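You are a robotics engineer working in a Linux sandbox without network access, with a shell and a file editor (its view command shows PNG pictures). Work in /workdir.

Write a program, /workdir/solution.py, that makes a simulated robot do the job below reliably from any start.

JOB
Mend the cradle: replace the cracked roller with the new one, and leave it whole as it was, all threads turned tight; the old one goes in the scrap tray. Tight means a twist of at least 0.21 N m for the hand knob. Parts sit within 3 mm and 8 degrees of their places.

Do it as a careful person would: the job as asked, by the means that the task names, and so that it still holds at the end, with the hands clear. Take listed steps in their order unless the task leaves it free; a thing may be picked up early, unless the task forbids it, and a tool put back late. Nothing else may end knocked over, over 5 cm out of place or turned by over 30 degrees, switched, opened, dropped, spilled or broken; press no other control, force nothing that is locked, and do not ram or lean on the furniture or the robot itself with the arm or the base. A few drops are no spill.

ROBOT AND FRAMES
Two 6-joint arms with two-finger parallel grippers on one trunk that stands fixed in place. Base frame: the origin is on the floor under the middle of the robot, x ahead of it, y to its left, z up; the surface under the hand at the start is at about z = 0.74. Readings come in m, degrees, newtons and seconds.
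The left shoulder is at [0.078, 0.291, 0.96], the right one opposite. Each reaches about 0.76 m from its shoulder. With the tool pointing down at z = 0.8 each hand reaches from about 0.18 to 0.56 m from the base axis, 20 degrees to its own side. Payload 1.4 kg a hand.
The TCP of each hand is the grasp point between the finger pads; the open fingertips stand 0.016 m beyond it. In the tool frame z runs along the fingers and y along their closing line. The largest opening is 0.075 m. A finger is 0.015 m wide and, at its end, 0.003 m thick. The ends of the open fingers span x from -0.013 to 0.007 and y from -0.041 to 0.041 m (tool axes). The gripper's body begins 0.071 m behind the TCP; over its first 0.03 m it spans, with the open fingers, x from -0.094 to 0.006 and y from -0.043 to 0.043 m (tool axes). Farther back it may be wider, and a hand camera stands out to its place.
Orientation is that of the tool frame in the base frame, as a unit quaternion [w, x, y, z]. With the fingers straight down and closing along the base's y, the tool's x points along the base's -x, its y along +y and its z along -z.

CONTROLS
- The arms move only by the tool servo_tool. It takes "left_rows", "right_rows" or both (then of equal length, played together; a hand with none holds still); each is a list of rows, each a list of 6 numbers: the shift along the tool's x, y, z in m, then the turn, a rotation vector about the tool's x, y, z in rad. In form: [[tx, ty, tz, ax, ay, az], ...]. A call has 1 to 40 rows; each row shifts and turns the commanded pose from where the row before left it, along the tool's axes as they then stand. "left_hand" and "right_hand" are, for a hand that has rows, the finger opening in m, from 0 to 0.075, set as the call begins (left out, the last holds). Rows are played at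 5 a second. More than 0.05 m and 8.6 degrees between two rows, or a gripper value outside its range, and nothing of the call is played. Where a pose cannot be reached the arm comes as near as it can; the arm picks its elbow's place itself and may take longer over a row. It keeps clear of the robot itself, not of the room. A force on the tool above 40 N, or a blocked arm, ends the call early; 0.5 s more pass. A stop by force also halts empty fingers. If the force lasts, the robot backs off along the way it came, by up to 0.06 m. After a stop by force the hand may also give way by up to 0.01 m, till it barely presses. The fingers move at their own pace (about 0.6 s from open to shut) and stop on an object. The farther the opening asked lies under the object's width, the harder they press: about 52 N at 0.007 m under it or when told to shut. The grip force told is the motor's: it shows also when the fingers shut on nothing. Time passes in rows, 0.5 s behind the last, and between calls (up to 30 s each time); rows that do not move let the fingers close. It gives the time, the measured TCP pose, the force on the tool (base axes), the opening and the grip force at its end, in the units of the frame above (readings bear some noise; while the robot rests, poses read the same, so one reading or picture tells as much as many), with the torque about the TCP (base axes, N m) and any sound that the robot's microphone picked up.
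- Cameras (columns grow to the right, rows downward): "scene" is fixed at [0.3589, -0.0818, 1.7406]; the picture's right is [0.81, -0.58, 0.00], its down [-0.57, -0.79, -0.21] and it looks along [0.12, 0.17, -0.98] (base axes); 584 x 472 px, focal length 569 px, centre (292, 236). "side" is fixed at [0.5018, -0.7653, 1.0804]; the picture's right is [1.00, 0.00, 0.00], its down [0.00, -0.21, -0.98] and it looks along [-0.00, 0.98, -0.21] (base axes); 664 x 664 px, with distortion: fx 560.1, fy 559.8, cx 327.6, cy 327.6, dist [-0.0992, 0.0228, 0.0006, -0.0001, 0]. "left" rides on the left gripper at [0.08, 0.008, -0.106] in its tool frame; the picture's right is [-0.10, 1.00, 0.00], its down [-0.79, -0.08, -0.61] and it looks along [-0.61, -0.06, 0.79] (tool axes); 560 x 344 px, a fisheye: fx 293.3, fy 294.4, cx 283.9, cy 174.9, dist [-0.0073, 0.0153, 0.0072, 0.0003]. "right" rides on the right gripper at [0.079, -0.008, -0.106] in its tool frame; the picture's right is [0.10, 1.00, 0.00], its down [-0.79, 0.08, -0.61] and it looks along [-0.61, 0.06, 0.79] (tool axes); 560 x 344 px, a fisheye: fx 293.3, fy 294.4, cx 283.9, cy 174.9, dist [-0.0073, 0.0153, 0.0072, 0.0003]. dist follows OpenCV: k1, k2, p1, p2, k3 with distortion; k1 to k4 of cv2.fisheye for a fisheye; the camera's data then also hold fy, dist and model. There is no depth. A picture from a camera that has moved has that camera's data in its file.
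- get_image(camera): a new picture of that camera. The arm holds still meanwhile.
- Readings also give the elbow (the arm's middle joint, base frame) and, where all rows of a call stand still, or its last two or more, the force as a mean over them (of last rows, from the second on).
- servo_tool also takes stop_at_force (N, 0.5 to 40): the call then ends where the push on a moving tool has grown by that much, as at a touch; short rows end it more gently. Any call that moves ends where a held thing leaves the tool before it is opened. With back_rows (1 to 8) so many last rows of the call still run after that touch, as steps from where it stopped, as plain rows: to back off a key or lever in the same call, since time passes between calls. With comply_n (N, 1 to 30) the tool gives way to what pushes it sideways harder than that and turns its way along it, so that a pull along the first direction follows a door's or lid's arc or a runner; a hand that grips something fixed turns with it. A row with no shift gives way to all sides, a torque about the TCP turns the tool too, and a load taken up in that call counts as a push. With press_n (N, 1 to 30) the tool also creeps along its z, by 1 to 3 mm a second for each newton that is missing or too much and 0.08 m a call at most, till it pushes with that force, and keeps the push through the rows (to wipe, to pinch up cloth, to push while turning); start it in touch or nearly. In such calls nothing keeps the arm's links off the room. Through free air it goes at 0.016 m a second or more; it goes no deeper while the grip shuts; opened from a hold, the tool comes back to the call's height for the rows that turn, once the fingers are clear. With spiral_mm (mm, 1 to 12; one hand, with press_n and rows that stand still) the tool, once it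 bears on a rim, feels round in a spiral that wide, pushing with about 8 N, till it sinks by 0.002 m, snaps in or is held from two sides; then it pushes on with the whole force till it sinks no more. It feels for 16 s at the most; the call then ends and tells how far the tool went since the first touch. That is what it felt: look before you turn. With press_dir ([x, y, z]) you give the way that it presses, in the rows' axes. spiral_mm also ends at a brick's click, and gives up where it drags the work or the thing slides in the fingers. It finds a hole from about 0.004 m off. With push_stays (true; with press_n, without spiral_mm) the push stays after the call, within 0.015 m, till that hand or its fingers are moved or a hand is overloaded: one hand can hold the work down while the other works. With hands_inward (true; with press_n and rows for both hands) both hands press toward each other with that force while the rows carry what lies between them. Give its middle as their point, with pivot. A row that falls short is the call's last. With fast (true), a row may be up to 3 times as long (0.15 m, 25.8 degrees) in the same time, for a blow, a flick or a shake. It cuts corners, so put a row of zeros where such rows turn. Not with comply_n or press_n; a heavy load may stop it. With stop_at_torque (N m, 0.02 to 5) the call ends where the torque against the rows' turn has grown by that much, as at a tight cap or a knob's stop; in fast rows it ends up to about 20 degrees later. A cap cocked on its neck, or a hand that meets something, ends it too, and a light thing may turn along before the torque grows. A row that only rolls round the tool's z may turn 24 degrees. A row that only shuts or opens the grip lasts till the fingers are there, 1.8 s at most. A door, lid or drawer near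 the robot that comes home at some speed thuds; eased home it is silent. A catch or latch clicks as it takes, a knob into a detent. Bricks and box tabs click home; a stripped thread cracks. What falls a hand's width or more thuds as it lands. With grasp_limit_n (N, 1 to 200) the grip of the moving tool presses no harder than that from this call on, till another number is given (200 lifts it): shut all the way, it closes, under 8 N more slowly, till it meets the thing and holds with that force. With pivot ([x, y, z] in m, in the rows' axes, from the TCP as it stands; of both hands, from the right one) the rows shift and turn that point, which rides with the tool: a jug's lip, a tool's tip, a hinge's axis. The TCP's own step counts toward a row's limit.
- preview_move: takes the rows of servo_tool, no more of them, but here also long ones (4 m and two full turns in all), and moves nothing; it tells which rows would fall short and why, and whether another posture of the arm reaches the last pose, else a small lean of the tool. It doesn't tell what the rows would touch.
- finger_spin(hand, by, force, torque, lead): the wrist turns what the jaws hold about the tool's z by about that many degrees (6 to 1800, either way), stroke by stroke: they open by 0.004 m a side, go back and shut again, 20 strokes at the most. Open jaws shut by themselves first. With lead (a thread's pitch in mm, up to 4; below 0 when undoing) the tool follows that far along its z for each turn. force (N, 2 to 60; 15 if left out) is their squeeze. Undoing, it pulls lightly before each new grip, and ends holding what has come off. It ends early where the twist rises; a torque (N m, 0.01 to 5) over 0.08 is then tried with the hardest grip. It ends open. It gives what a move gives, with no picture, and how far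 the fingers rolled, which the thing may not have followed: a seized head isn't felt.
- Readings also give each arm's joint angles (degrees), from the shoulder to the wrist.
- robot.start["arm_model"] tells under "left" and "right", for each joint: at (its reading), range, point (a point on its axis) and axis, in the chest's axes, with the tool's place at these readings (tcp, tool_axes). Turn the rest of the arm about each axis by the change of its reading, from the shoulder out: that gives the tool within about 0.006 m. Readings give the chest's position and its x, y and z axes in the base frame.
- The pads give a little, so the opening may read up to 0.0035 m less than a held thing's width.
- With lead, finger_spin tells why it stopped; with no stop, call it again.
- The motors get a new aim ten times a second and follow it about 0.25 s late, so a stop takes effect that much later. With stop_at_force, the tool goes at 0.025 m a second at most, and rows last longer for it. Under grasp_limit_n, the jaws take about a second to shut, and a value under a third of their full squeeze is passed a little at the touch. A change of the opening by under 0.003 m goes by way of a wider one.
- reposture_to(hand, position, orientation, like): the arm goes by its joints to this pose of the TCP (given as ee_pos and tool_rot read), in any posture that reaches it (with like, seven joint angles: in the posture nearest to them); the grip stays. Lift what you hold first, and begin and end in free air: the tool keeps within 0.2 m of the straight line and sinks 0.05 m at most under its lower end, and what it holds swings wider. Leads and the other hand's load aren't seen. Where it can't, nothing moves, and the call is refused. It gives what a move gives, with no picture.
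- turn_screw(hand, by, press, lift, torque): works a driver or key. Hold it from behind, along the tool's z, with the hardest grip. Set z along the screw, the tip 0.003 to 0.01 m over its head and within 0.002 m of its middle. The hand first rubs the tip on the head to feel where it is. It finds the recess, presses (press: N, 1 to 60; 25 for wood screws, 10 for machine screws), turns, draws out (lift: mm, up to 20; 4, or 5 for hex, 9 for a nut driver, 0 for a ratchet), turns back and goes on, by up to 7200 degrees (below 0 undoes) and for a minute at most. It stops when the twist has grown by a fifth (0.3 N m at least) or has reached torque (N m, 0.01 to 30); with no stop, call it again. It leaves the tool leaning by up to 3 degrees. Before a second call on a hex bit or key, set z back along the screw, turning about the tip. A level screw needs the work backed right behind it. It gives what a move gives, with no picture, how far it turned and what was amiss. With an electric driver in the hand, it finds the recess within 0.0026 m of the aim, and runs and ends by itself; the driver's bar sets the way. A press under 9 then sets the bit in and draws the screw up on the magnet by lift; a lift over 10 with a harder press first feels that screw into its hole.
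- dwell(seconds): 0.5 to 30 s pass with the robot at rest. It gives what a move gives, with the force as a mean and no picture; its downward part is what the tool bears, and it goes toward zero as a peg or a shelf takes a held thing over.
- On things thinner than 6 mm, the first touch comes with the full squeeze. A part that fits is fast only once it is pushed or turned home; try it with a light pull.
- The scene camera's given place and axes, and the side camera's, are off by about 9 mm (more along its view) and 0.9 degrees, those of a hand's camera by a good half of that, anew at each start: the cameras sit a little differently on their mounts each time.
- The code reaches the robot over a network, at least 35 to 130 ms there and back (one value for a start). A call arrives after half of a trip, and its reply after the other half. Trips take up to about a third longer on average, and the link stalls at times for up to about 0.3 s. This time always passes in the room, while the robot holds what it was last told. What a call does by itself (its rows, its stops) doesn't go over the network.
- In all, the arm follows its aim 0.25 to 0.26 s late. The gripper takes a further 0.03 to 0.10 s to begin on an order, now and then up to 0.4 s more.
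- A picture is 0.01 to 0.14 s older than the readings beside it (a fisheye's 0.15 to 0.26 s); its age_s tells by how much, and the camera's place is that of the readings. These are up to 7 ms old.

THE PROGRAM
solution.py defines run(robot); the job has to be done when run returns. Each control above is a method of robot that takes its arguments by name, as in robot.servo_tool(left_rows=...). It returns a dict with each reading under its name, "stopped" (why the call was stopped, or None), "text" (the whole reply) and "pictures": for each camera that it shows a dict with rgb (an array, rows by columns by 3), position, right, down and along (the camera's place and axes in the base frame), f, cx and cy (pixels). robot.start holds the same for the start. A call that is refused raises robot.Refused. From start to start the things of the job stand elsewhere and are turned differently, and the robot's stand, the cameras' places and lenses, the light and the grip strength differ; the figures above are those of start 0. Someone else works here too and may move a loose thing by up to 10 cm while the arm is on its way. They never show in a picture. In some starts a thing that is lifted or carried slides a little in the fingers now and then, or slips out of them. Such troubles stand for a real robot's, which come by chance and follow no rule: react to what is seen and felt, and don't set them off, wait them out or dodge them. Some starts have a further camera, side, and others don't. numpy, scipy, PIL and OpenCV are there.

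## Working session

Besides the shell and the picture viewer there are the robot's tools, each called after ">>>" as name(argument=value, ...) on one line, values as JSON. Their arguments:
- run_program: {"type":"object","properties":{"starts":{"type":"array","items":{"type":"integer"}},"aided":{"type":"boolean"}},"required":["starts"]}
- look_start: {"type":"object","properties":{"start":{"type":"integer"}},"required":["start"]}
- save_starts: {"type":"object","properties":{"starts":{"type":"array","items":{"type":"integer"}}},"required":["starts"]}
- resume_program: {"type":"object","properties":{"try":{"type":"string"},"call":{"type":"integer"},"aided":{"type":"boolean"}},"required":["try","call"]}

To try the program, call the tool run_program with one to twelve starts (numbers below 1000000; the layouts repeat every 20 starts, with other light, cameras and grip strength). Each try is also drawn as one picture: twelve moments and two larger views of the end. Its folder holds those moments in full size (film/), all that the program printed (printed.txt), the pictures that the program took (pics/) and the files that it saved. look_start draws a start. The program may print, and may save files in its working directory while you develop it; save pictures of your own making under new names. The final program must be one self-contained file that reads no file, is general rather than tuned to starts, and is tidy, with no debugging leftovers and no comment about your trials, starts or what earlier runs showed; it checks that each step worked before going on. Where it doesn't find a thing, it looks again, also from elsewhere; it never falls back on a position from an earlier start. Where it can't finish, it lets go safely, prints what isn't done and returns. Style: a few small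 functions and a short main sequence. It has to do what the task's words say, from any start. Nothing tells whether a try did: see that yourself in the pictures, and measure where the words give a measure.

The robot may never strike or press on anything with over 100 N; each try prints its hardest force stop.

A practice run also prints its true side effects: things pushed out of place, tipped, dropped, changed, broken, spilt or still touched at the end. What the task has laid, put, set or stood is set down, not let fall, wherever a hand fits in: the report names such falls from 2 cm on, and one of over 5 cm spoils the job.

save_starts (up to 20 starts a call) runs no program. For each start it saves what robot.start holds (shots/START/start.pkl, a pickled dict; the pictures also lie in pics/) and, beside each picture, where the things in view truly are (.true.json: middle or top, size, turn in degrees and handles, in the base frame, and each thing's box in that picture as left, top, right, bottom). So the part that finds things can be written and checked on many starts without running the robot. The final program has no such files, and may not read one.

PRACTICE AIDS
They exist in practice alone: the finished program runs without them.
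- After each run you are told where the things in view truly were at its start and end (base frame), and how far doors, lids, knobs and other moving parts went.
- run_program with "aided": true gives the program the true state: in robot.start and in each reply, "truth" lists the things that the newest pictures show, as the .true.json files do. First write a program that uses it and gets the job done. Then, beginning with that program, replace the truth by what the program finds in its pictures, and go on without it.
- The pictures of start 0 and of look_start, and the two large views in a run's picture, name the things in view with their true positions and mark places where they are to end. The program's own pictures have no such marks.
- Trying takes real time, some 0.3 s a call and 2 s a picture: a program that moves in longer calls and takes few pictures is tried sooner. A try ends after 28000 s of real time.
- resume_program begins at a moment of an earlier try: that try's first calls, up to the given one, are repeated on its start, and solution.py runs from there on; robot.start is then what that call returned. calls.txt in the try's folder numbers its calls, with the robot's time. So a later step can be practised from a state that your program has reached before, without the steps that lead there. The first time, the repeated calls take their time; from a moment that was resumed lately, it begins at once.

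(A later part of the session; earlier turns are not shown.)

View /tmp/ends031.png

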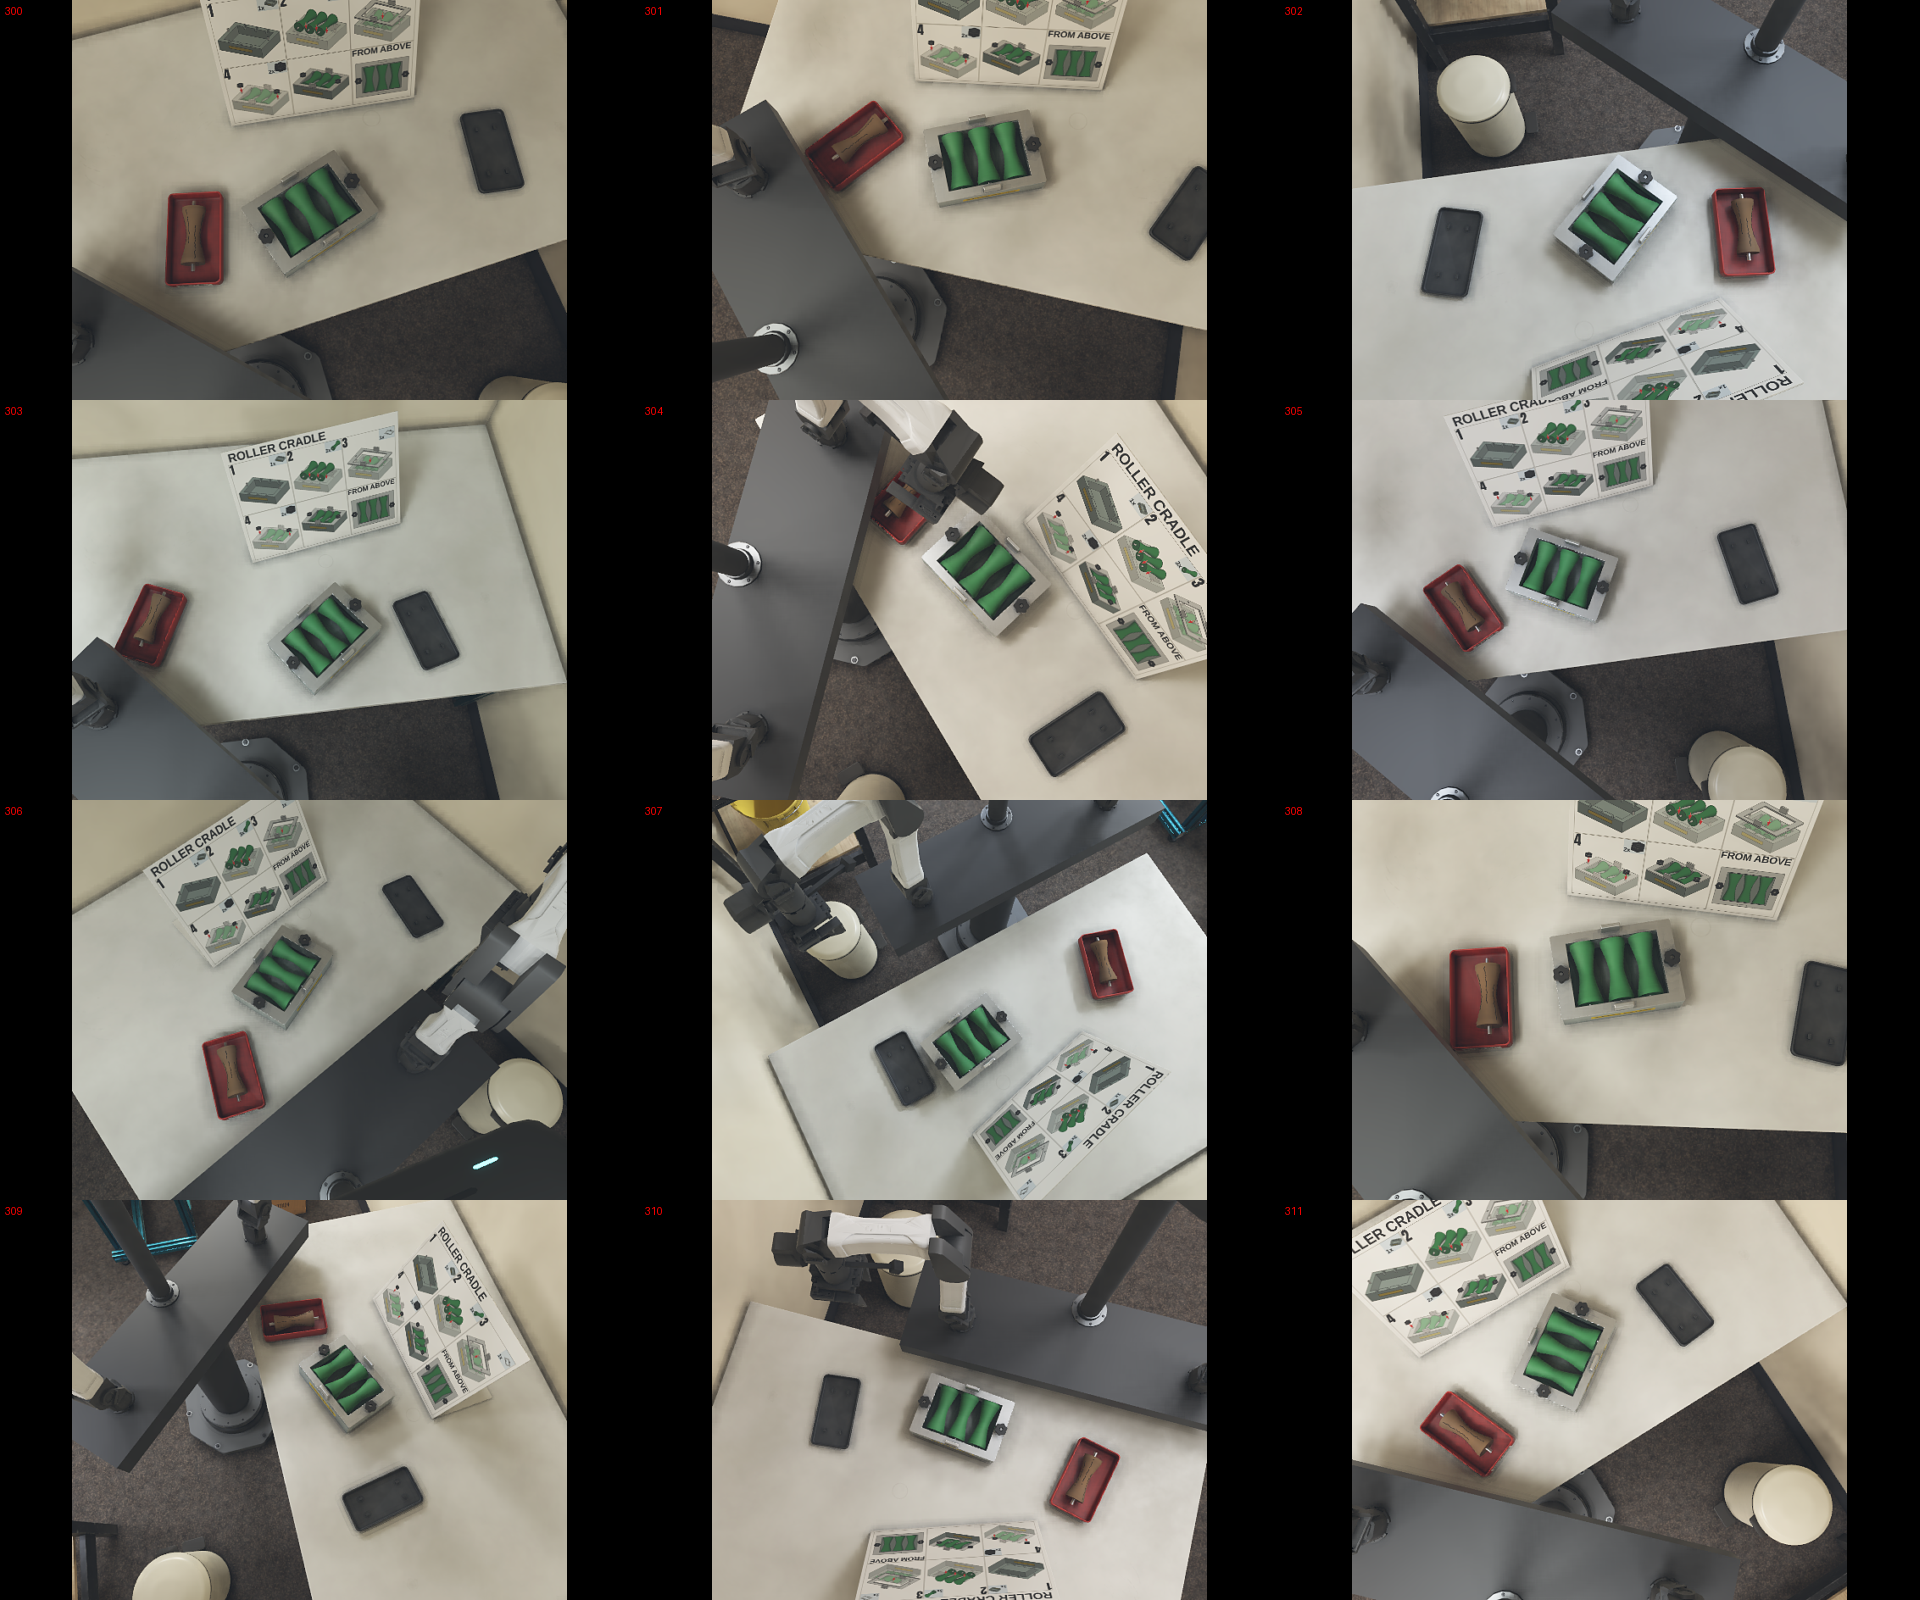

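>>> run_program(starts=[312,313,314,315,316,317,318,319,334,339,324,329])

```text
start 312: the program ran to its end; ended at 2434 s after 1446 calls; force stops 0; side effects: none; picture: runs/032_start312/film.png
truly, at the start (base frame, m): roller cradle middle [0.493, 0.039, 0.775], turned -9.0 degrees; roller middle [0.438, 0.048, 0.782], turned -9.0 degrees; roller middle [0.785, -0.208, 0.767], turned -130.0 degrees; roller middle [0.549, 0.031, 0.782], turned -9.0 degrees; keeper frame middle [0.493, 0.039, 0.807], turned -9.0 degrees; hand knob middle [0.392, 0.055, 0.806], turned -9.0 degrees; hand knob middle [0.594, 0.024, 0.806], turned -9.0 degrees; cracked roller middle [0.493, 0.039, 0.782], turned -9.0 degrees; turn scrap top [0.257, 0.178, 0.744], turned -55.0 degrees; scrap tray middle [0.257, 0.178, 0.757], turned -55.0 degrees
truly, at the end (base frame, m): roller cradle middle [0.494, 0.039, 0.775], turned -9.0 degrees; roller middle [0.438, 0.047, 0.782], turned -9.0 degrees; roller middle [0.494, 0.039, 0.782], turned -9.0 degrees; roller middle [0.548, 0.03, 0.782], turned -9.0 degrees; keeper frame middle [0.495, 0.038, 0.807], turned -8.0 degrees; hand knob middle [0.393, 0.054, 0.806], turned 41.0 degrees; hand knob middle [0.594, 0.023, 0.806], turned -62.0 degrees; cracked roller middle [0.269, 0.166, 0.768], turned -55.0 degrees; turn scrap top [0.258, 0.178, 0.744], turned -55.0 degrees; scrap tray middle [0.258, 0.178, 0.757], turned -55.0 degrees
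Trouble: the keeper frame is not where it was
The cradle is mended.

start 313: the program ran to its end; ended at 2387 s after 1329 calls; force stops 0; side effects: none; picture: runs/032_start313/film.png
truly, at the start (base frame, m): roller cradle middle [0.511, 0.034, 0.775], turned -39.0 degrees; roller middle [0.467, 0.069, 0.782], turned -39.0 degrees; roller middle [0.657, -0.123, 0.764], turned 1.0 degrees; roller middle [0.555, -0.001, 0.782], turned -39.0 degrees; keeper frame middle [0.511, 0.034, 0.807], turned -39.0 degrees; hand knob middle [0.431, 0.098, 0.806], turned -39.0 degrees; hand knob middle [0.591, -0.029, 0.806], turned -39.0 degrees; cracked roller middle [0.511, 0.034, 0.782], turned -39.0 degrees; turn scrap top [0.3, 0.205, 0.744], turned -31.0 degrees; scrap tray middle [0.3, 0.205, 0.757], turned -31.0 degrees
truly, at the end (base frame, m): roller cradle middle [0.51, 0.032, 0.775], turned -39.0 degrees; roller middle [0.466, 0.068, 0.782], turned -39.0 degrees; roller middle [0.511, 0.033, 0.782], turned -39.0 degrees; roller middle [0.552, -0.003, 0.782], turned -39.0 degrees; keeper frame middle [0.51, 0.032, 0.807], turned -40.0 degrees; hand knob middle [0.431, 0.097, 0.806], turned 15.0 degrees; hand knob middle [0.588, -0.032, 0.806], turned -56.0 degrees; cracked roller middle [0.302, 0.204, 0.768], turned -31.0 degrees; turn scrap top [0.3, 0.205, 0.744], turned -31.0 degrees; scrap tray middle [0.3, 0.205, 0.757], turned -31.0 degrees
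The cradle is mended.

start 314: the program ran to its end; ended at 1554 s after 955 calls; force stops 0; side effects: none; picture: runs/032_start314/film.png
truly, at the start (base frame, m): roller cradle middle [0.346, -0.278, 0.775], turned -35.0 degrees; roller middle [0.3, -0.246, 0.782], turned -35.0 degrees; roller middle [0.492, -0.592, 0.764], turned -160.0 degrees; roller middle [0.392, -0.311, 0.782], turned -35.0 degrees; keeper frame middle [0.346, -0.278, 0.807], turned -35.0 degrees; hand knob middle [0.263, -0.22, 0.806], turned -35.0 degrees; hand knob middle [0.43, -0.337, 0.806], turned -35.0 degrees; cracked roller middle [0.346, -0.278, 0.782], turned -35.0 degrees; turn scrap top [0.331, -0.029, 0.744], turned -73.0 degrees; scrap tray middle [0.331, -0.029, 0.757], turned -73.0 degrees; spares tray middle [0.341, -0.68, 0.746], turned -89.0 degrees; roller leaflet middle [0.67, -0.442, 0.873], turned -90.0 degrees
truly, at the end (base frame, m): roller cradle middle [0.346, -0.278, 0.775], turned -35.0 degrees; roller middle [0.3, -0.246, 0.782], turned -35.0 degrees; roller middle [0.345, -0.278, 0.782], turned -35.0 degrees; roller middle [0.392, -0.31, 0.782], turned -35.0 degrees; keeper frame middle [0.347, -0.277, 0.807], turned -35.0 degrees; hand knob middle [0.263, -0.22, 0.806], turned -127.0 degrees; hand knob middle [0.43, -0.337, 0.806], turned 13.0 degrees; cracked roller middle [0.336, -0.034, 0.768], turned -73.0 degrees; turn scrap top [0.331, -0.029, 0.744], turned -73.0 degrees; spares tray middle [0.341, -0.68, 0.746], turned -89.0 degrees
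Trouble: the right arm stopped in row 1 (right hand): the held thing left the tool; the commanded pose is now the measured one
The cradle is mended.

start 315: the program ran to its end; ended at 1726 s after 1004 calls; force stops 0; side effects: none; picture: runs/032_start315/film.png
truly, at the start (base frame, m): roller cradle middle [0.438, -0.057, 0.775], turned -60.0 degrees; roller middle [0.41, -0.008, 0.782], turned -60.0 degrees; roller middle [0.56, -0.209, 0.767], turned -65.0 degrees; roller middle [0.466, -0.106, 0.782], turned -60.0 degrees; keeper frame middle [0.438, -0.057, 0.807], turned -60.0 degrees; hand knob middle [0.388, 0.032, 0.806], turned -60.0 degrees; hand knob middle [0.488, -0.146, 0.806], turned -60.0 degrees; cracked roller middle [0.438, -0.057, 0.782], turned -60.0 degrees; turn scrap top [0.331, 0.179, 0.744], turned -31.0 degrees; scrap tray middle [0.331, 0.179, 0.757], turned -31.0 degrees; spares tray middle [0.636, -0.158, 0.746], turned -52.0 degrees
truly, at the end (base frame, m): roller cradle middle [0.438, -0.057, 0.775], turned -60.0 degrees; roller middle [0.41, -0.007, 0.782], turned -60.0 degrees; roller middle [0.437, -0.057, 0.782], turned -61.0 degrees; roller middle [0.465, -0.105, 0.782], turned -60.0 degrees; keeper frame middle [0.439, -0.057, 0.807], turned -60.0 degrees; hand knob middle [0.388, 0.032, 0.806], turned 169.0 degrees; hand knob middle [0.488, -0.146, 0.806], turned -3.0 degrees; cracked roller middle [0.333, 0.178, 0.768], turned -31.0 degrees; turn scrap top [0.331, 0.179, 0.744], turned -31.0 degrees
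Trouble: the right arm stopped in row 11 (right hand): the held thing left the tool; the commanded pose is now the measured one
The cradle is mended.

start 316: the program ran to its end; ended at 1513 s after 923 calls; force stops 0; side effects: none; picture: runs/032_start316/film.png
truly, at the start (base frame, m): roller cradle middle [0.433, -0.389, 0.775], turned -145.0 degrees; roller middle [0.479, -0.357, 0.782], turned -145.0 degrees; roller middle [0.486, -0.612, 0.764], turned -82.0 degrees; roller middle [0.387, -0.421, 0.782], turned -145.0 degrees; keeper frame middle [0.433, -0.389, 0.807], turned -145.0 degrees; hand knob middle [0.517, -0.331, 0.806], turned -145.0 degrees; hand knob middle [0.349, -0.447, 0.806], turned -145.0 degrees; cracked roller middle [0.433, -0.389, 0.782], turned -145.0 degrees; turn scrap top [0.43, -0.109, 0.744], turned -111.0 degrees; scrap tray middle [0.43, -0.109, 0.757], turned -111.0 degrees
truly, at the end (base frame, m): roller cradle middle [0.434, -0.389, 0.775], turned -145.0 degrees; roller middle [0.48, -0.357, 0.782], turned -145.0 degrees; roller middle [0.434, -0.388, 0.782], turned -145.0 degrees; roller middle [0.388, -0.42, 0.782], turned -145.0 degrees; keeper frame middle [0.434, -0.389, 0.807], turned -145.0 degrees; hand knob middle [0.518, -0.331, 0.806], turned -81.0 degrees; hand knob middle [0.35, -0.447, 0.806], turned -77.0 degrees; cracked roller middle [0.433, -0.103, 0.768], turned -111.0 degrees; turn scrap top [0.43, -0.109, 0.744], turned -111.0 degrees
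Trouble: the fingers are not on the hand knob
The cradle is mended.

start 317: the program ran to its end; ended at 2155 s after 1138 calls; force stops 0; side effects: none; picture: runs/032_start317/film.png
truly, at the start (base frame, m): roller cradle middle [0.491, -0.075, 0.775], turned -39.0 degrees; roller middle [0.448, -0.039, 0.782], turned -39.0 degrees; roller middle [0.611, -0.22, 0.764], turned -51.0 degrees; roller middle [0.534, -0.111, 0.782], turned -39.0 degrees; keeper frame middle [0.491, -0.075, 0.807], turned -39.0 degrees; hand knob middle [0.412, -0.01, 0.806], turned -39.0 degrees; hand knob middle [0.57, -0.14, 0.806], turned -39.0 degrees; cracked roller middle [0.491, -0.075, 0.782], turned -39.0 degrees; turn scrap top [0.193, 0.196, 0.744], turned -74.0 degrees; scrap tray middle [0.193, 0.196, 0.757], turned -74.0 degrees; spares tray middle [0.693, -0.252, 0.746], turned -57.0 degrees; roller leaflet middle [0.664, 0.197, 0.873], turned -44.0 degrees
truly, at the end (base frame, m): roller cradle middle [0.491, -0.075, 0.775], turned -39.0 degrees; roller middle [0.447, -0.039, 0.782], turned -39.0 degrees; roller middle [0.492, -0.074, 0.782], turned -40.0 degrees; roller middle [0.534, -0.11, 0.782], turned -39.0 degrees; keeper frame middle [0.492, -0.075, 0.807], turned -39.0 degrees; hand knob middle [0.412, -0.01, 0.806], turned 15.0 degrees; hand knob middle [0.57, -0.139, 0.806], turned -87.0 degrees; cracked roller middle [0.228, 0.212, 0.768], turned -73.0 degrees; turn scrap top [0.225, 0.207, 0.744], turned -73.0 degrees; scrap tray middle [0.225, 0.207, 0.757], turned -73.0 degrees
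Trouble: the left arm stopped in row 3 (left hand): the held thing left the tool; the commanded pose is now the measured one
The cradle is mended.

start 318: the program ran to its end; ended at 1567 s after 928 calls; force stops 0; side effects: none; picture: runs/032_start318/film.png
truly, at the start (base frame, m): roller cradle middle [0.504, 0.064, 0.775], turned -98.0 degrees; roller middle [0.512, 0.119, 0.782], turned -98.0 degrees; roller middle [0.617, -0.163, 0.764], turned 60.0 degrees; roller middle [0.495, 0.008, 0.782], turned -98.0 degrees; keeper frame middle [0.504, 0.064, 0.807], turned -98.0 degrees; hand knob middle [0.518, 0.165, 0.806], turned -98.0 degrees; hand knob middle [0.489, -0.037, 0.806], turned -98.0 degrees; cracked roller middle [0.504, 0.064, 0.782], turned -98.0 degrees; turn scrap top [0.322, 0.226, 0.744], turned -20.0 degrees; scrap tray middle [0.322, 0.226, 0.757], turned -20.0 degrees
truly, at the end (base frame, m): roller cradle middle [0.504, 0.064, 0.775], turned -98.0 degrees; roller middle [0.512, 0.12, 0.782], turned -98.0 degrees; roller middle [0.503, 0.065, 0.782], turned 82.0 degrees; roller middle [0.496, 0.008, 0.782], turned -98.0 degrees; keeper frame middle [0.505, 0.064, 0.807], turned -98.0 degrees; hand knob middle [0.519, 0.165, 0.806], turned 160.0 degrees; hand knob middle [0.489, -0.037, 0.806], turned 163.0 degrees; cracked roller middle [0.318, 0.226, 0.768], turned -20.0 degrees; turn scrap top [0.322, 0.226, 0.744], turned -20.0 degrees
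The cradle is mended.

start 319: the program ran to its end; ended at 1463 s after 903 calls; force stops 0; side effects: none; picture: runs/032_start319/film.png
truly, at the start (base frame, m): roller cradle middle [0.361, -0.275, 0.775], turned -31.0 degrees; roller middle [0.314, -0.246, 0.782], turned -31.0 degrees; roller middle [0.439, -0.707, 0.767], turned -151.0 degrees; roller middle [0.409, -0.304, 0.782], turned -31.0 degrees; keeper frame middle [0.361, -0.275, 0.807], turned -31.0 degrees; hand knob middle [0.274, -0.222, 0.806], turned -31.0 degrees; hand knob middle [0.448, -0.328, 0.806], turned -31.0 degrees; cracked roller middle [0.361, -0.275, 0.782], turned -31.0 degrees; turn scrap top [0.35, 0.007, 0.744], turned -78.0 degrees; scrap tray middle [0.35, 0.007, 0.757], turned -78.0 degrees; spares tray middle [0.356, -0.674, 0.746], turned -82.0 degrees; roller leaflet middle [0.665, -0.451, 0.873], turned -99.0 degrees
truly, at the end (base frame, m): roller cradle middle [0.362, -0.275, 0.775], turned -31.0 degrees; roller middle [0.315, -0.246, 0.782], turned -31.0 degrees; roller middle [0.361, -0.275, 0.782], turned -31.0 degrees; roller middle [0.41, -0.304, 0.782], turned -31.0 degrees; keeper frame middle [0.363, -0.275, 0.807], turned -31.0 degrees; hand knob middle [0.275, -0.222, 0.806], turned -126.0 degrees; hand knob middle [0.449, -0.328, 0.806], turned 41.0 degrees; cracked roller middle [0.35, 0.008, 0.768], turned -78.0 degrees; turn scrap top [0.35, 0.007, 0.744], turned -78.0 degrees; spares tray middle [0.356, -0.674, 0.746], turned -82.0 degrees
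The cradle is mended.

start 334: the program ran to its end; ended at 1567 s after 941 calls; force stops 0; side effects: none; picture: runs/032_start334/film.png
truly, at the start (base frame, m): roller cradle middle [0.346, -0.278, 0.775], turned -35.0 degrees; roller middle [0.3, -0.246, 0.782], turned -35.0 degrees; roller middle [0.492, -0.592, 0.764], turned -160.0 degrees; roller middle [0.392, -0.311, 0.782], turned -35.0 degrees; keeper frame middle [0.346, -0.278, 0.807], turned -35.0 degrees; hand knob middle [0.263, -0.22, 0.806], turned -35.0 degrees; hand knob middle [0.43, -0.337, 0.806], turned -35.0 degrees; cracked roller middle [0.346, -0.278, 0.782], turned -35.0 degrees; turn scrap top [0.331, -0.029, 0.744], turned -73.0 degrees; scrap tray middle [0.331, -0.029, 0.757], turned -73.0 degrees
truly, at the end (base frame, m): roller cradle middle [0.346, -0.278, 0.775], turned -35.0 degrees; roller middle [0.3, -0.246, 0.782], turned -35.0 degrees; roller middle [0.347, -0.279, 0.782], turned -35.0 degrees; roller middle [0.391, -0.31, 0.782], turned -35.0 degrees; keeper frame middle [0.345, -0.279, 0.807], turned -35.0 degrees; hand knob middle [0.263, -0.22, 0.806], turned -89.0 degrees; hand knob middle [0.43, -0.337, 0.806], turned 32.0 degrees; cracked roller middle [0.332, -0.021, 0.768], turned -74.0 degrees; turn scrap top [0.331, -0.029, 0.744], turned -73.0 degrees; spares tray middle [0.341, -0.68, 0.746], turned -89.0 degrees
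Trouble: the cracked roller is not where it was
The cradle is mended.

start 339: the program ran to its end; ended at 1529 s after 941 calls; force stops 0; side effects: none; picture: runs/032_start339/film.png
truly, at the start (base frame, m): roller cradle middle [0.361, -0.275, 0.775], turned -31.0 degrees; roller middle [0.314, -0.246, 0.782], turned -31.0 degrees; roller middle [0.439, -0.707, 0.767], turned -151.0 degrees; roller middle [0.409, -0.304, 0.782], turned -31.0 degrees; keeper frame middle [0.361, -0.275, 0.807], turned -31.0 degrees; hand knob middle [0.274, -0.222, 0.806], turned -31.0 degrees; hand knob middle [0.448, -0.328, 0.806], turned -31.0 degrees; cracked roller middle [0.361, -0.275, 0.782], turned -31.0 degrees; turn scrap top [0.35, 0.007, 0.744], turned -78.0 degrees; scrap tray middle [0.35, 0.007, 0.757], turned -78.0 degrees
truly, at the end (base frame, m): roller cradle middle [0.362, -0.275, 0.775], turned -31.0 degrees; roller middle [0.315, -0.246, 0.782], turned -31.0 degrees; roller middle [0.362, -0.274, 0.782], turned -32.0 degrees; roller middle [0.41, -0.305, 0.782], turned -31.0 degrees; keeper frame middle [0.362, -0.276, 0.807], turned -31.0 degrees; hand knob middle [0.275, -0.222, 0.806], turned -126.0 degrees; hand knob middle [0.449, -0.328, 0.806], turned 40.0 degrees; cracked roller middle [0.353, 0.008, 0.768], turned -79.0 degrees; turn scrap top [0.35, 0.007, 0.744], turned -78.0 degrees; spares tray middle [0.356, -0.674, 0.746], turned -82.0 degrees
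Trouble: the fingers are not on the hand knob
The cradle is mended.

start 324: the program ran to its end; ended at 1858 s after 1073 calls; force stops 0; side effects: none; picture: runs/032_start324/film.png
truly, at the start (base frame, m): roller cradle middle [0.427, 0.111, 0.775], turned -33.0 degrees; roller middle [0.38, 0.141, 0.782], turned -33.0 degrees; roller middle [0.629, -0.034, 0.764], turned 48.0 degrees; roller middle [0.474, 0.08, 0.782], turned -33.0 degrees; keeper frame middle [0.427, 0.111, 0.807], turned -33.0 degrees; hand knob middle [0.341, 0.166, 0.806], turned -33.0 degrees; hand knob middle [0.512, 0.055, 0.806], turned -33.0 degrees; cracked roller middle [0.427, 0.111, 0.782], turned -33.0 degrees; turn scrap top [0.233, 0.237, 0.744], turned -28.0 degrees; scrap tray middle [0.233, 0.237, 0.757], turned -28.0 degrees; roller leaflet middle [0.702, 0.176, 0.873], turned -42.0 degrees
truly, at the end (base frame, m): roller cradle middle [0.427, 0.111, 0.775], turned -33.0 degrees; roller middle [0.381, 0.141, 0.782], turned -33.0 degrees; roller middle [0.426, 0.11, 0.782], turned 147.0 degrees; roller middle [0.475, 0.08, 0.782], turned -33.0 degrees; keeper frame middle [0.428, 0.111, 0.807], turned -33.0 degrees; hand knob middle [0.341, 0.166, 0.806], turned -57.0 degrees; hand knob middle [0.513, 0.055, 0.806], turned -37.0 degrees; cracked roller middle [0.238, 0.235, 0.768], turned -28.0 degrees; turn scrap top [0.233, 0.236, 0.744], turned -28.0 degrees; scrap tray middle [0.233, 0.236, 0.757], turned -28.0 degrees
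The cradle is mended.

start 329: the program ran to its end; ended at 2429 s after 1402 calls; force stops 0; side effects: none; picture: runs/032_start329/film.png
truly, at the start (base frame, m): roller cradle middle [0.504, 0.057, 0.775], turned -24.0 degrees; roller middle [0.453, 0.08, 0.782], turned -24.0 degrees; roller middle [0.746, -0.235, 0.767], turned -168.0 degrees; roller middle [0.556, 0.035, 0.782], turned -24.0 degrees; keeper frame middle [0.504, 0.057, 0.807], turned -24.0 degrees; hand knob middle [0.411, 0.098, 0.806], turned -24.0 degrees; hand knob middle [0.598, 0.016, 0.806], turned -24.0 degrees; cracked roller middle [0.504, 0.057, 0.782], turned -24.0 degrees; turn scrap top [0.269, 0.165, 0.744], turned -51.0 degrees; scrap tray middle [0.269, 0.165, 0.757], turned -51.0 degrees; roller leaflet middle [0.66, 0.301, 0.873], turned -40.0 degrees
truly, at the end (base frame, m): roller cradle middle [0.504, 0.057, 0.775], turned -24.0 degrees; roller middle [0.452, 0.08, 0.782], turned -24.0 degrees; roller middle [0.504, 0.058, 0.782], turned -24.0 degrees; roller middle [0.555, 0.035, 0.782], turned -24.0 degrees; keeper frame middle [0.504, 0.058, 0.807], turned -24.0 degrees; hand knob middle [0.411, 0.098, 0.806], turned 21.0 degrees; hand knob middle [0.598, 0.016, 0.806], turned -13.0 degrees; cracked roller middle [0.279, 0.171, 0.768], turned -50.0 degrees; turn scrap top [0.269, 0.165, 0.744], turned -51.0 degrees
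The cradle is mended.
```

```bash
cd /workdir; cmp solution.py dev/final_a.py && echo same; for s in 312 313 314 315 316 317 318 319 334 339 324 329; do cmp -s solution.py runs/032_start$s/solution.py || echo "differs $s"; done
python3 -c "
from PIL import Image, ImageDraw
import glob
ims=[]
for s in [312,313,314,315,316,317,318,319,334,339,324,329]:
    f=sorted(glob.glob(f'runs/032_start{s}/film/11_*.png'))[0]
    im=Image.open(f).convert('RGB'); ImageDraw.Draw(im).text((5,5),str(s),fill=(255,0,0)); ims.append(im)
w,h=ims[0].size
M=Image.new('RGB',(w*3,h*4))
for i,im in enumerate(ims): M.paste(im,((i%3)*w,(i//3)*h))
M.save('/tmp/ends032.png'); print(M.size)
"
python3 - <<'E'
import numpy as np
# cradle(x,y,yaw) at the end, then rollers x3, frame, knobs x2 (from the run report)
D={312:((.494,.039,-9),[(.438,.047),(.494,.039),(.548,.030),(.495,.038),(.393,.054),(.594,.023)]),
313:((.510,.032,-39),[(.466,.068),(.511,.033),(.552,-.003),(.510,.032),(.431,.097),(.588,-.032)]),
314:((.346,-.278,-35),[(.300,-.246),(.345,-.278),(.392,-.310),(.347,-.277),(.263,-.220),(.430,-.337)]),
315:((.438,-.057,-60),[(.410,-.007),(.437,-.057),(.465,-.105),(.439,-.057),(.388,.032),(.488,-.146)]),
316:((.434,-.389,-145),[(.480,-.357),(.434,-.388),(.388,-.420),(.434,-.389),(.518,-.331),(.350,-.447)]),
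317:((.491,-.075,-39),[(.447,-.039),(.492,-.074),(.534,-.110),(.492,-.075),(.412,-.010),(.570,-.139)]),
318:((.504,.064,-98),[(.512,.120),(.503,.065),(.496,.008),(.505,.064),(.519,.165),(.489,-.037)]),
319:((.362,-.275,-31),[(.315,-.246),(.361,-.275),(.410,-.304),(.363,-.275),(.275,-.222),(.449,-.328)]),
334:((.346,-.278,-35),[(.300,-.246),(.347,-.279),(.391,-.310),(.345,-.279),(.263,-.220),(.430,-.337)]),
339:((.362,-.275,-31),[(.315,-.246),(.362,-.274),(.410,-.305),(.362,-.276),(.275,-.222),(.449,-.328)]),
324:((.427,.111,-33),[(.381,.141),(.426,.110),(.475,.080),(.428,.111),(.341,.166),(.513,.055)]),
329:((.504,.057,-24),[(.452,.080),(.504,.058),(.555,.035),(.504,.058),(.411,.098),(.598,.016)])}
for s,(c,P) in D.items():
    u=np.array([np.cos(np.radians(c[2])),np.sin(np.radians(c[2]))]);o=np.array(c[:2])
    offs=[-.056,0,.056,0,-.102,.102]
    print(s,[round(1000*float(np.linalg.norm(np.array(p)-o-k*u)),1) for p,k in zip(P,offs)])
E
for s in 031_start309 032_start314 032_start315 032_start317; do echo == $s; grep -n -i "left the tool" runs/$s/calls.txt | cut -c1-260; done; head -5 runs/032_start314/calls.txt | cut -c1-200
```

```text
same
(1920, 1600)
312 [1.0, 0.0, 1.3, 1.4, 1.0, 0.7]
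313 [0.9, 1.4, 1.5, 0.0, 0.9, 1.3]
314 [0.2, 1.0, 0.2, 1.4, 0.7, 0.7]
315 [1.5, 1.0, 1.1, 1.0, 1.2, 1.2]
316 [0.2, 1.0, 1.1, 0.0, 0.7, 0.7]
317 [0.9, 1.4, 0.6, 1.0, 0.9, 0.3]
318 [0.6, 1.4, 0.6, 1.0, 0.8, 0.8]
319 [1.0, 1.0, 0.2, 1.0, 0.6, 0.6]
334 [0.2, 1.4, 0.9, 1.4, 0.7, 0.7]
339 [1.0, 1.0, 1.2, 1.0, 0.6, 0.6]
324 [1.1, 1.4, 1.1, 1.0, 0.7, 0.6]
329 [0.9, 1.0, 0.8, 1.0, 0.5, 1.0]
== 031_start309
== 032_start314
== 032_start315
== 032_start317
1 1.1 s reposture_to
2 8.7 s servo_tool
3 9.5 s reposture_to
4 10.2 s reposture_to
5 14.9 s servo_tool
```

View /tmp/ends032.png

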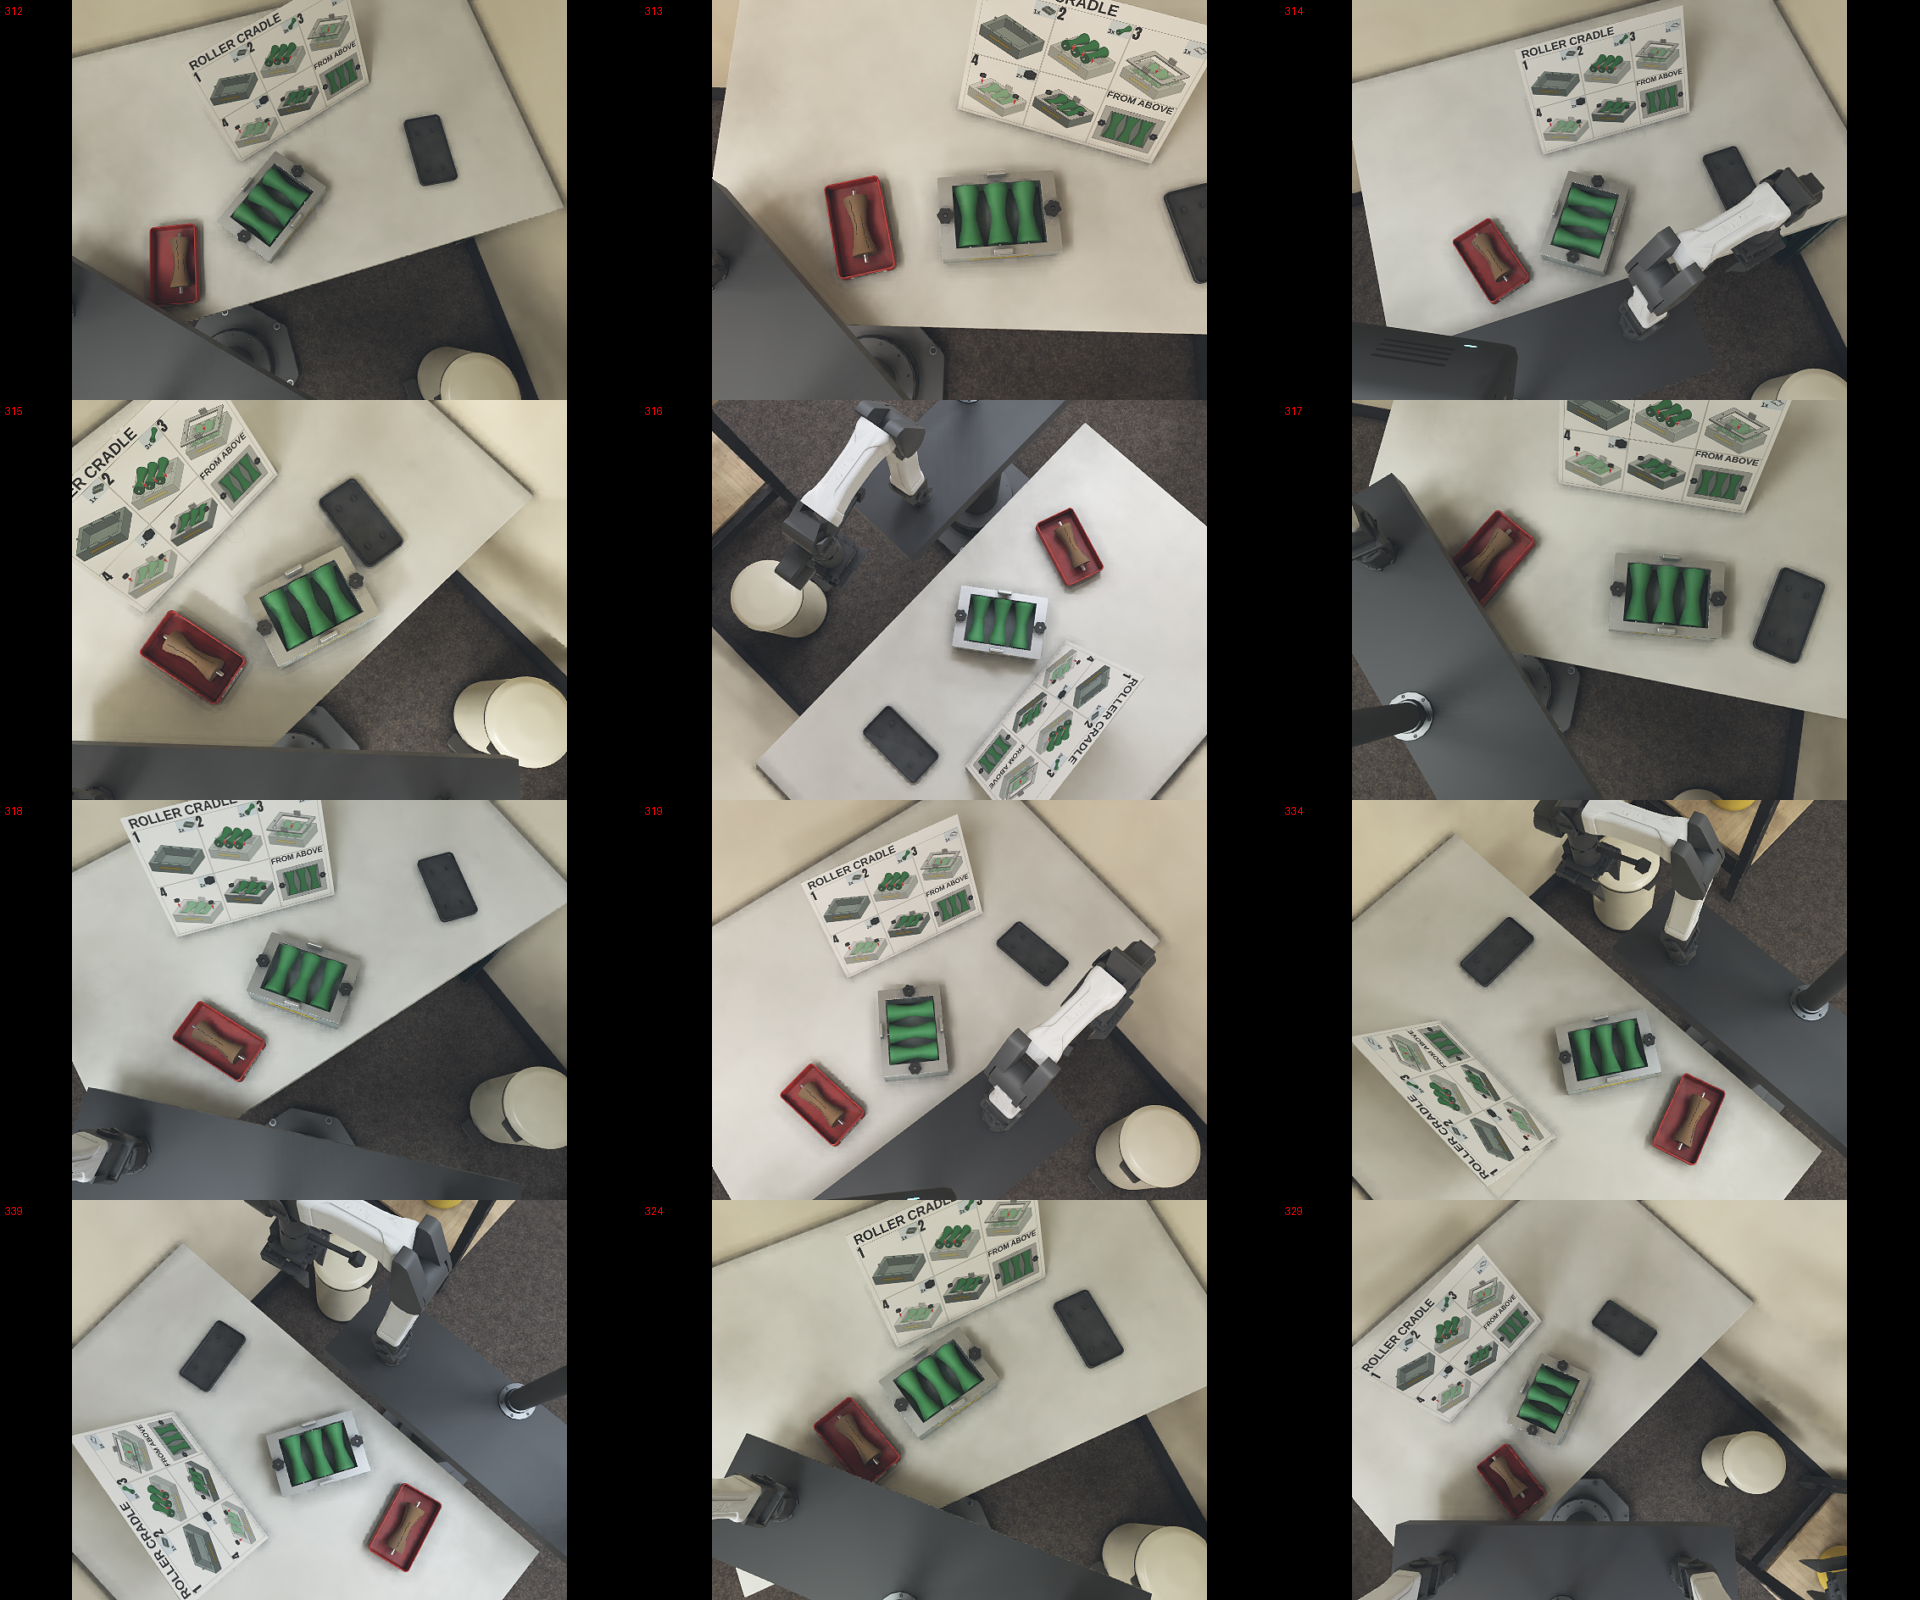

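```bash
cd /workdir; python3 -m py_compile solution.py && echo compiles; grep -n -E "^(import|from) " solution.py; echo "-- files/truth/debug:"; grep -n -i -E "open\(|np\.load|imread|imwrite|pickle|truth|aided|debug|TODO|trial|earlier run|start [0-9]" solution.py; echo "-- prints:"; grep -n "print(" solution.py; echo "-- tray:"; grep -n -i -E "def .*tray" -A2 solution.py; echo "-- main:"; sed -n '/^def run/,$p' solution.py; echo "-- tries with a retry:"; grep -l Trouble runs/03[12]_start3*/printed.txt | wc -l; cat runs/03[12]_start3*/printed.txt | sed -E 's/the (left|right) arm stopped.*held thing left the tool.*/held thing left the tool/' | sort | uniq -c
```

```text
compiles
6:from contextlib import suppress
7:from dataclasses import dataclass, replace
8:from itertools import accumulate, combinations, product
10:import cv2
11:import numpy as np
12:from scipy import ndimage, optimize
13:from scipy.spatial.transform import Rotation
-- files/truth/debug:
-- prints:
1744:            print("Trouble:", trouble)
1783:            print("Not done:", "; ".join(list(steps)[done:]))
1785:    print("The cradle is mended.")
-- tray:
712:def scrap_tray():
713-    grasps = [shift(y=y) @ pinch(0.027, *way) for y in (-0.091, 0.091) for way in product((0, 180), (0, 15))]
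714-    return Thing("scrap tray", [Part(TRAY, np.eye(4), "red", solid=False)], height=0,
--
1642:def draw_tray_out(bench):
1643-    """If the tray stands under the trunk, draw it a little way out by its rim."""
1644-    tray, first = bench.tray, bench.tray_first
--
1676:def in_tray(bench):
1677-    bench.need(bench.old)
1678-    old = inverse(bench.tray.at) @ bench.old.pose
-- main:
def run(robot):
    bench = Bench(robot)
    first, second = bench.knobs
    steps = {"find the cradle and its parts": (get_ready,),
             "make the scrap tray ready": (draw_tray_out,),
             "find room for the frame": (keep_room,),
             "lay the new roller ready": (lay_out,),
             "unscrew the first knob": (unscrew, first),
             "unscrew the second knob": (unscrew, second),
             "lift the frame off": (clear_away, bench.frame),
             "lay the cracked roller in the scrap tray": (scrap_old_roller,),
             "put the new roller in": (put_back, bench.new),
             "put the frame back": (put_back, bench.frame),
             "set the second knob on": (start_thread, second),
             "set the first knob on": (start_thread, first),
             "tighten the first knob": (tighten, first),
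             "tighten the second knob": (tighten, second),
             "look the work over": (look_over,)}
    for done, step in enumerate(steps.values()):
        if not attempt(bench, *step):
            give_up(bench)
            print("Not done:", "; ".join(list(steps)[done:]))
            return
    print("The cradle is mended.")
-- tries with a retry:
13
     24 The cradle is mended.
      2 Trouble: a hand knob does not go onto its stud
      5 Trouble: held thing left the tool
      3 Trouble: the cracked roller is not where it was
      2 Trouble: the fingers are not on the hand knob
      1 Trouble: the hand knob is not where it was
      1 Trouble: the keeper frame does not go into its place
      2 Trouble: the keeper frame is not where it was
      1 Trouble: the new roller is not where it was
```

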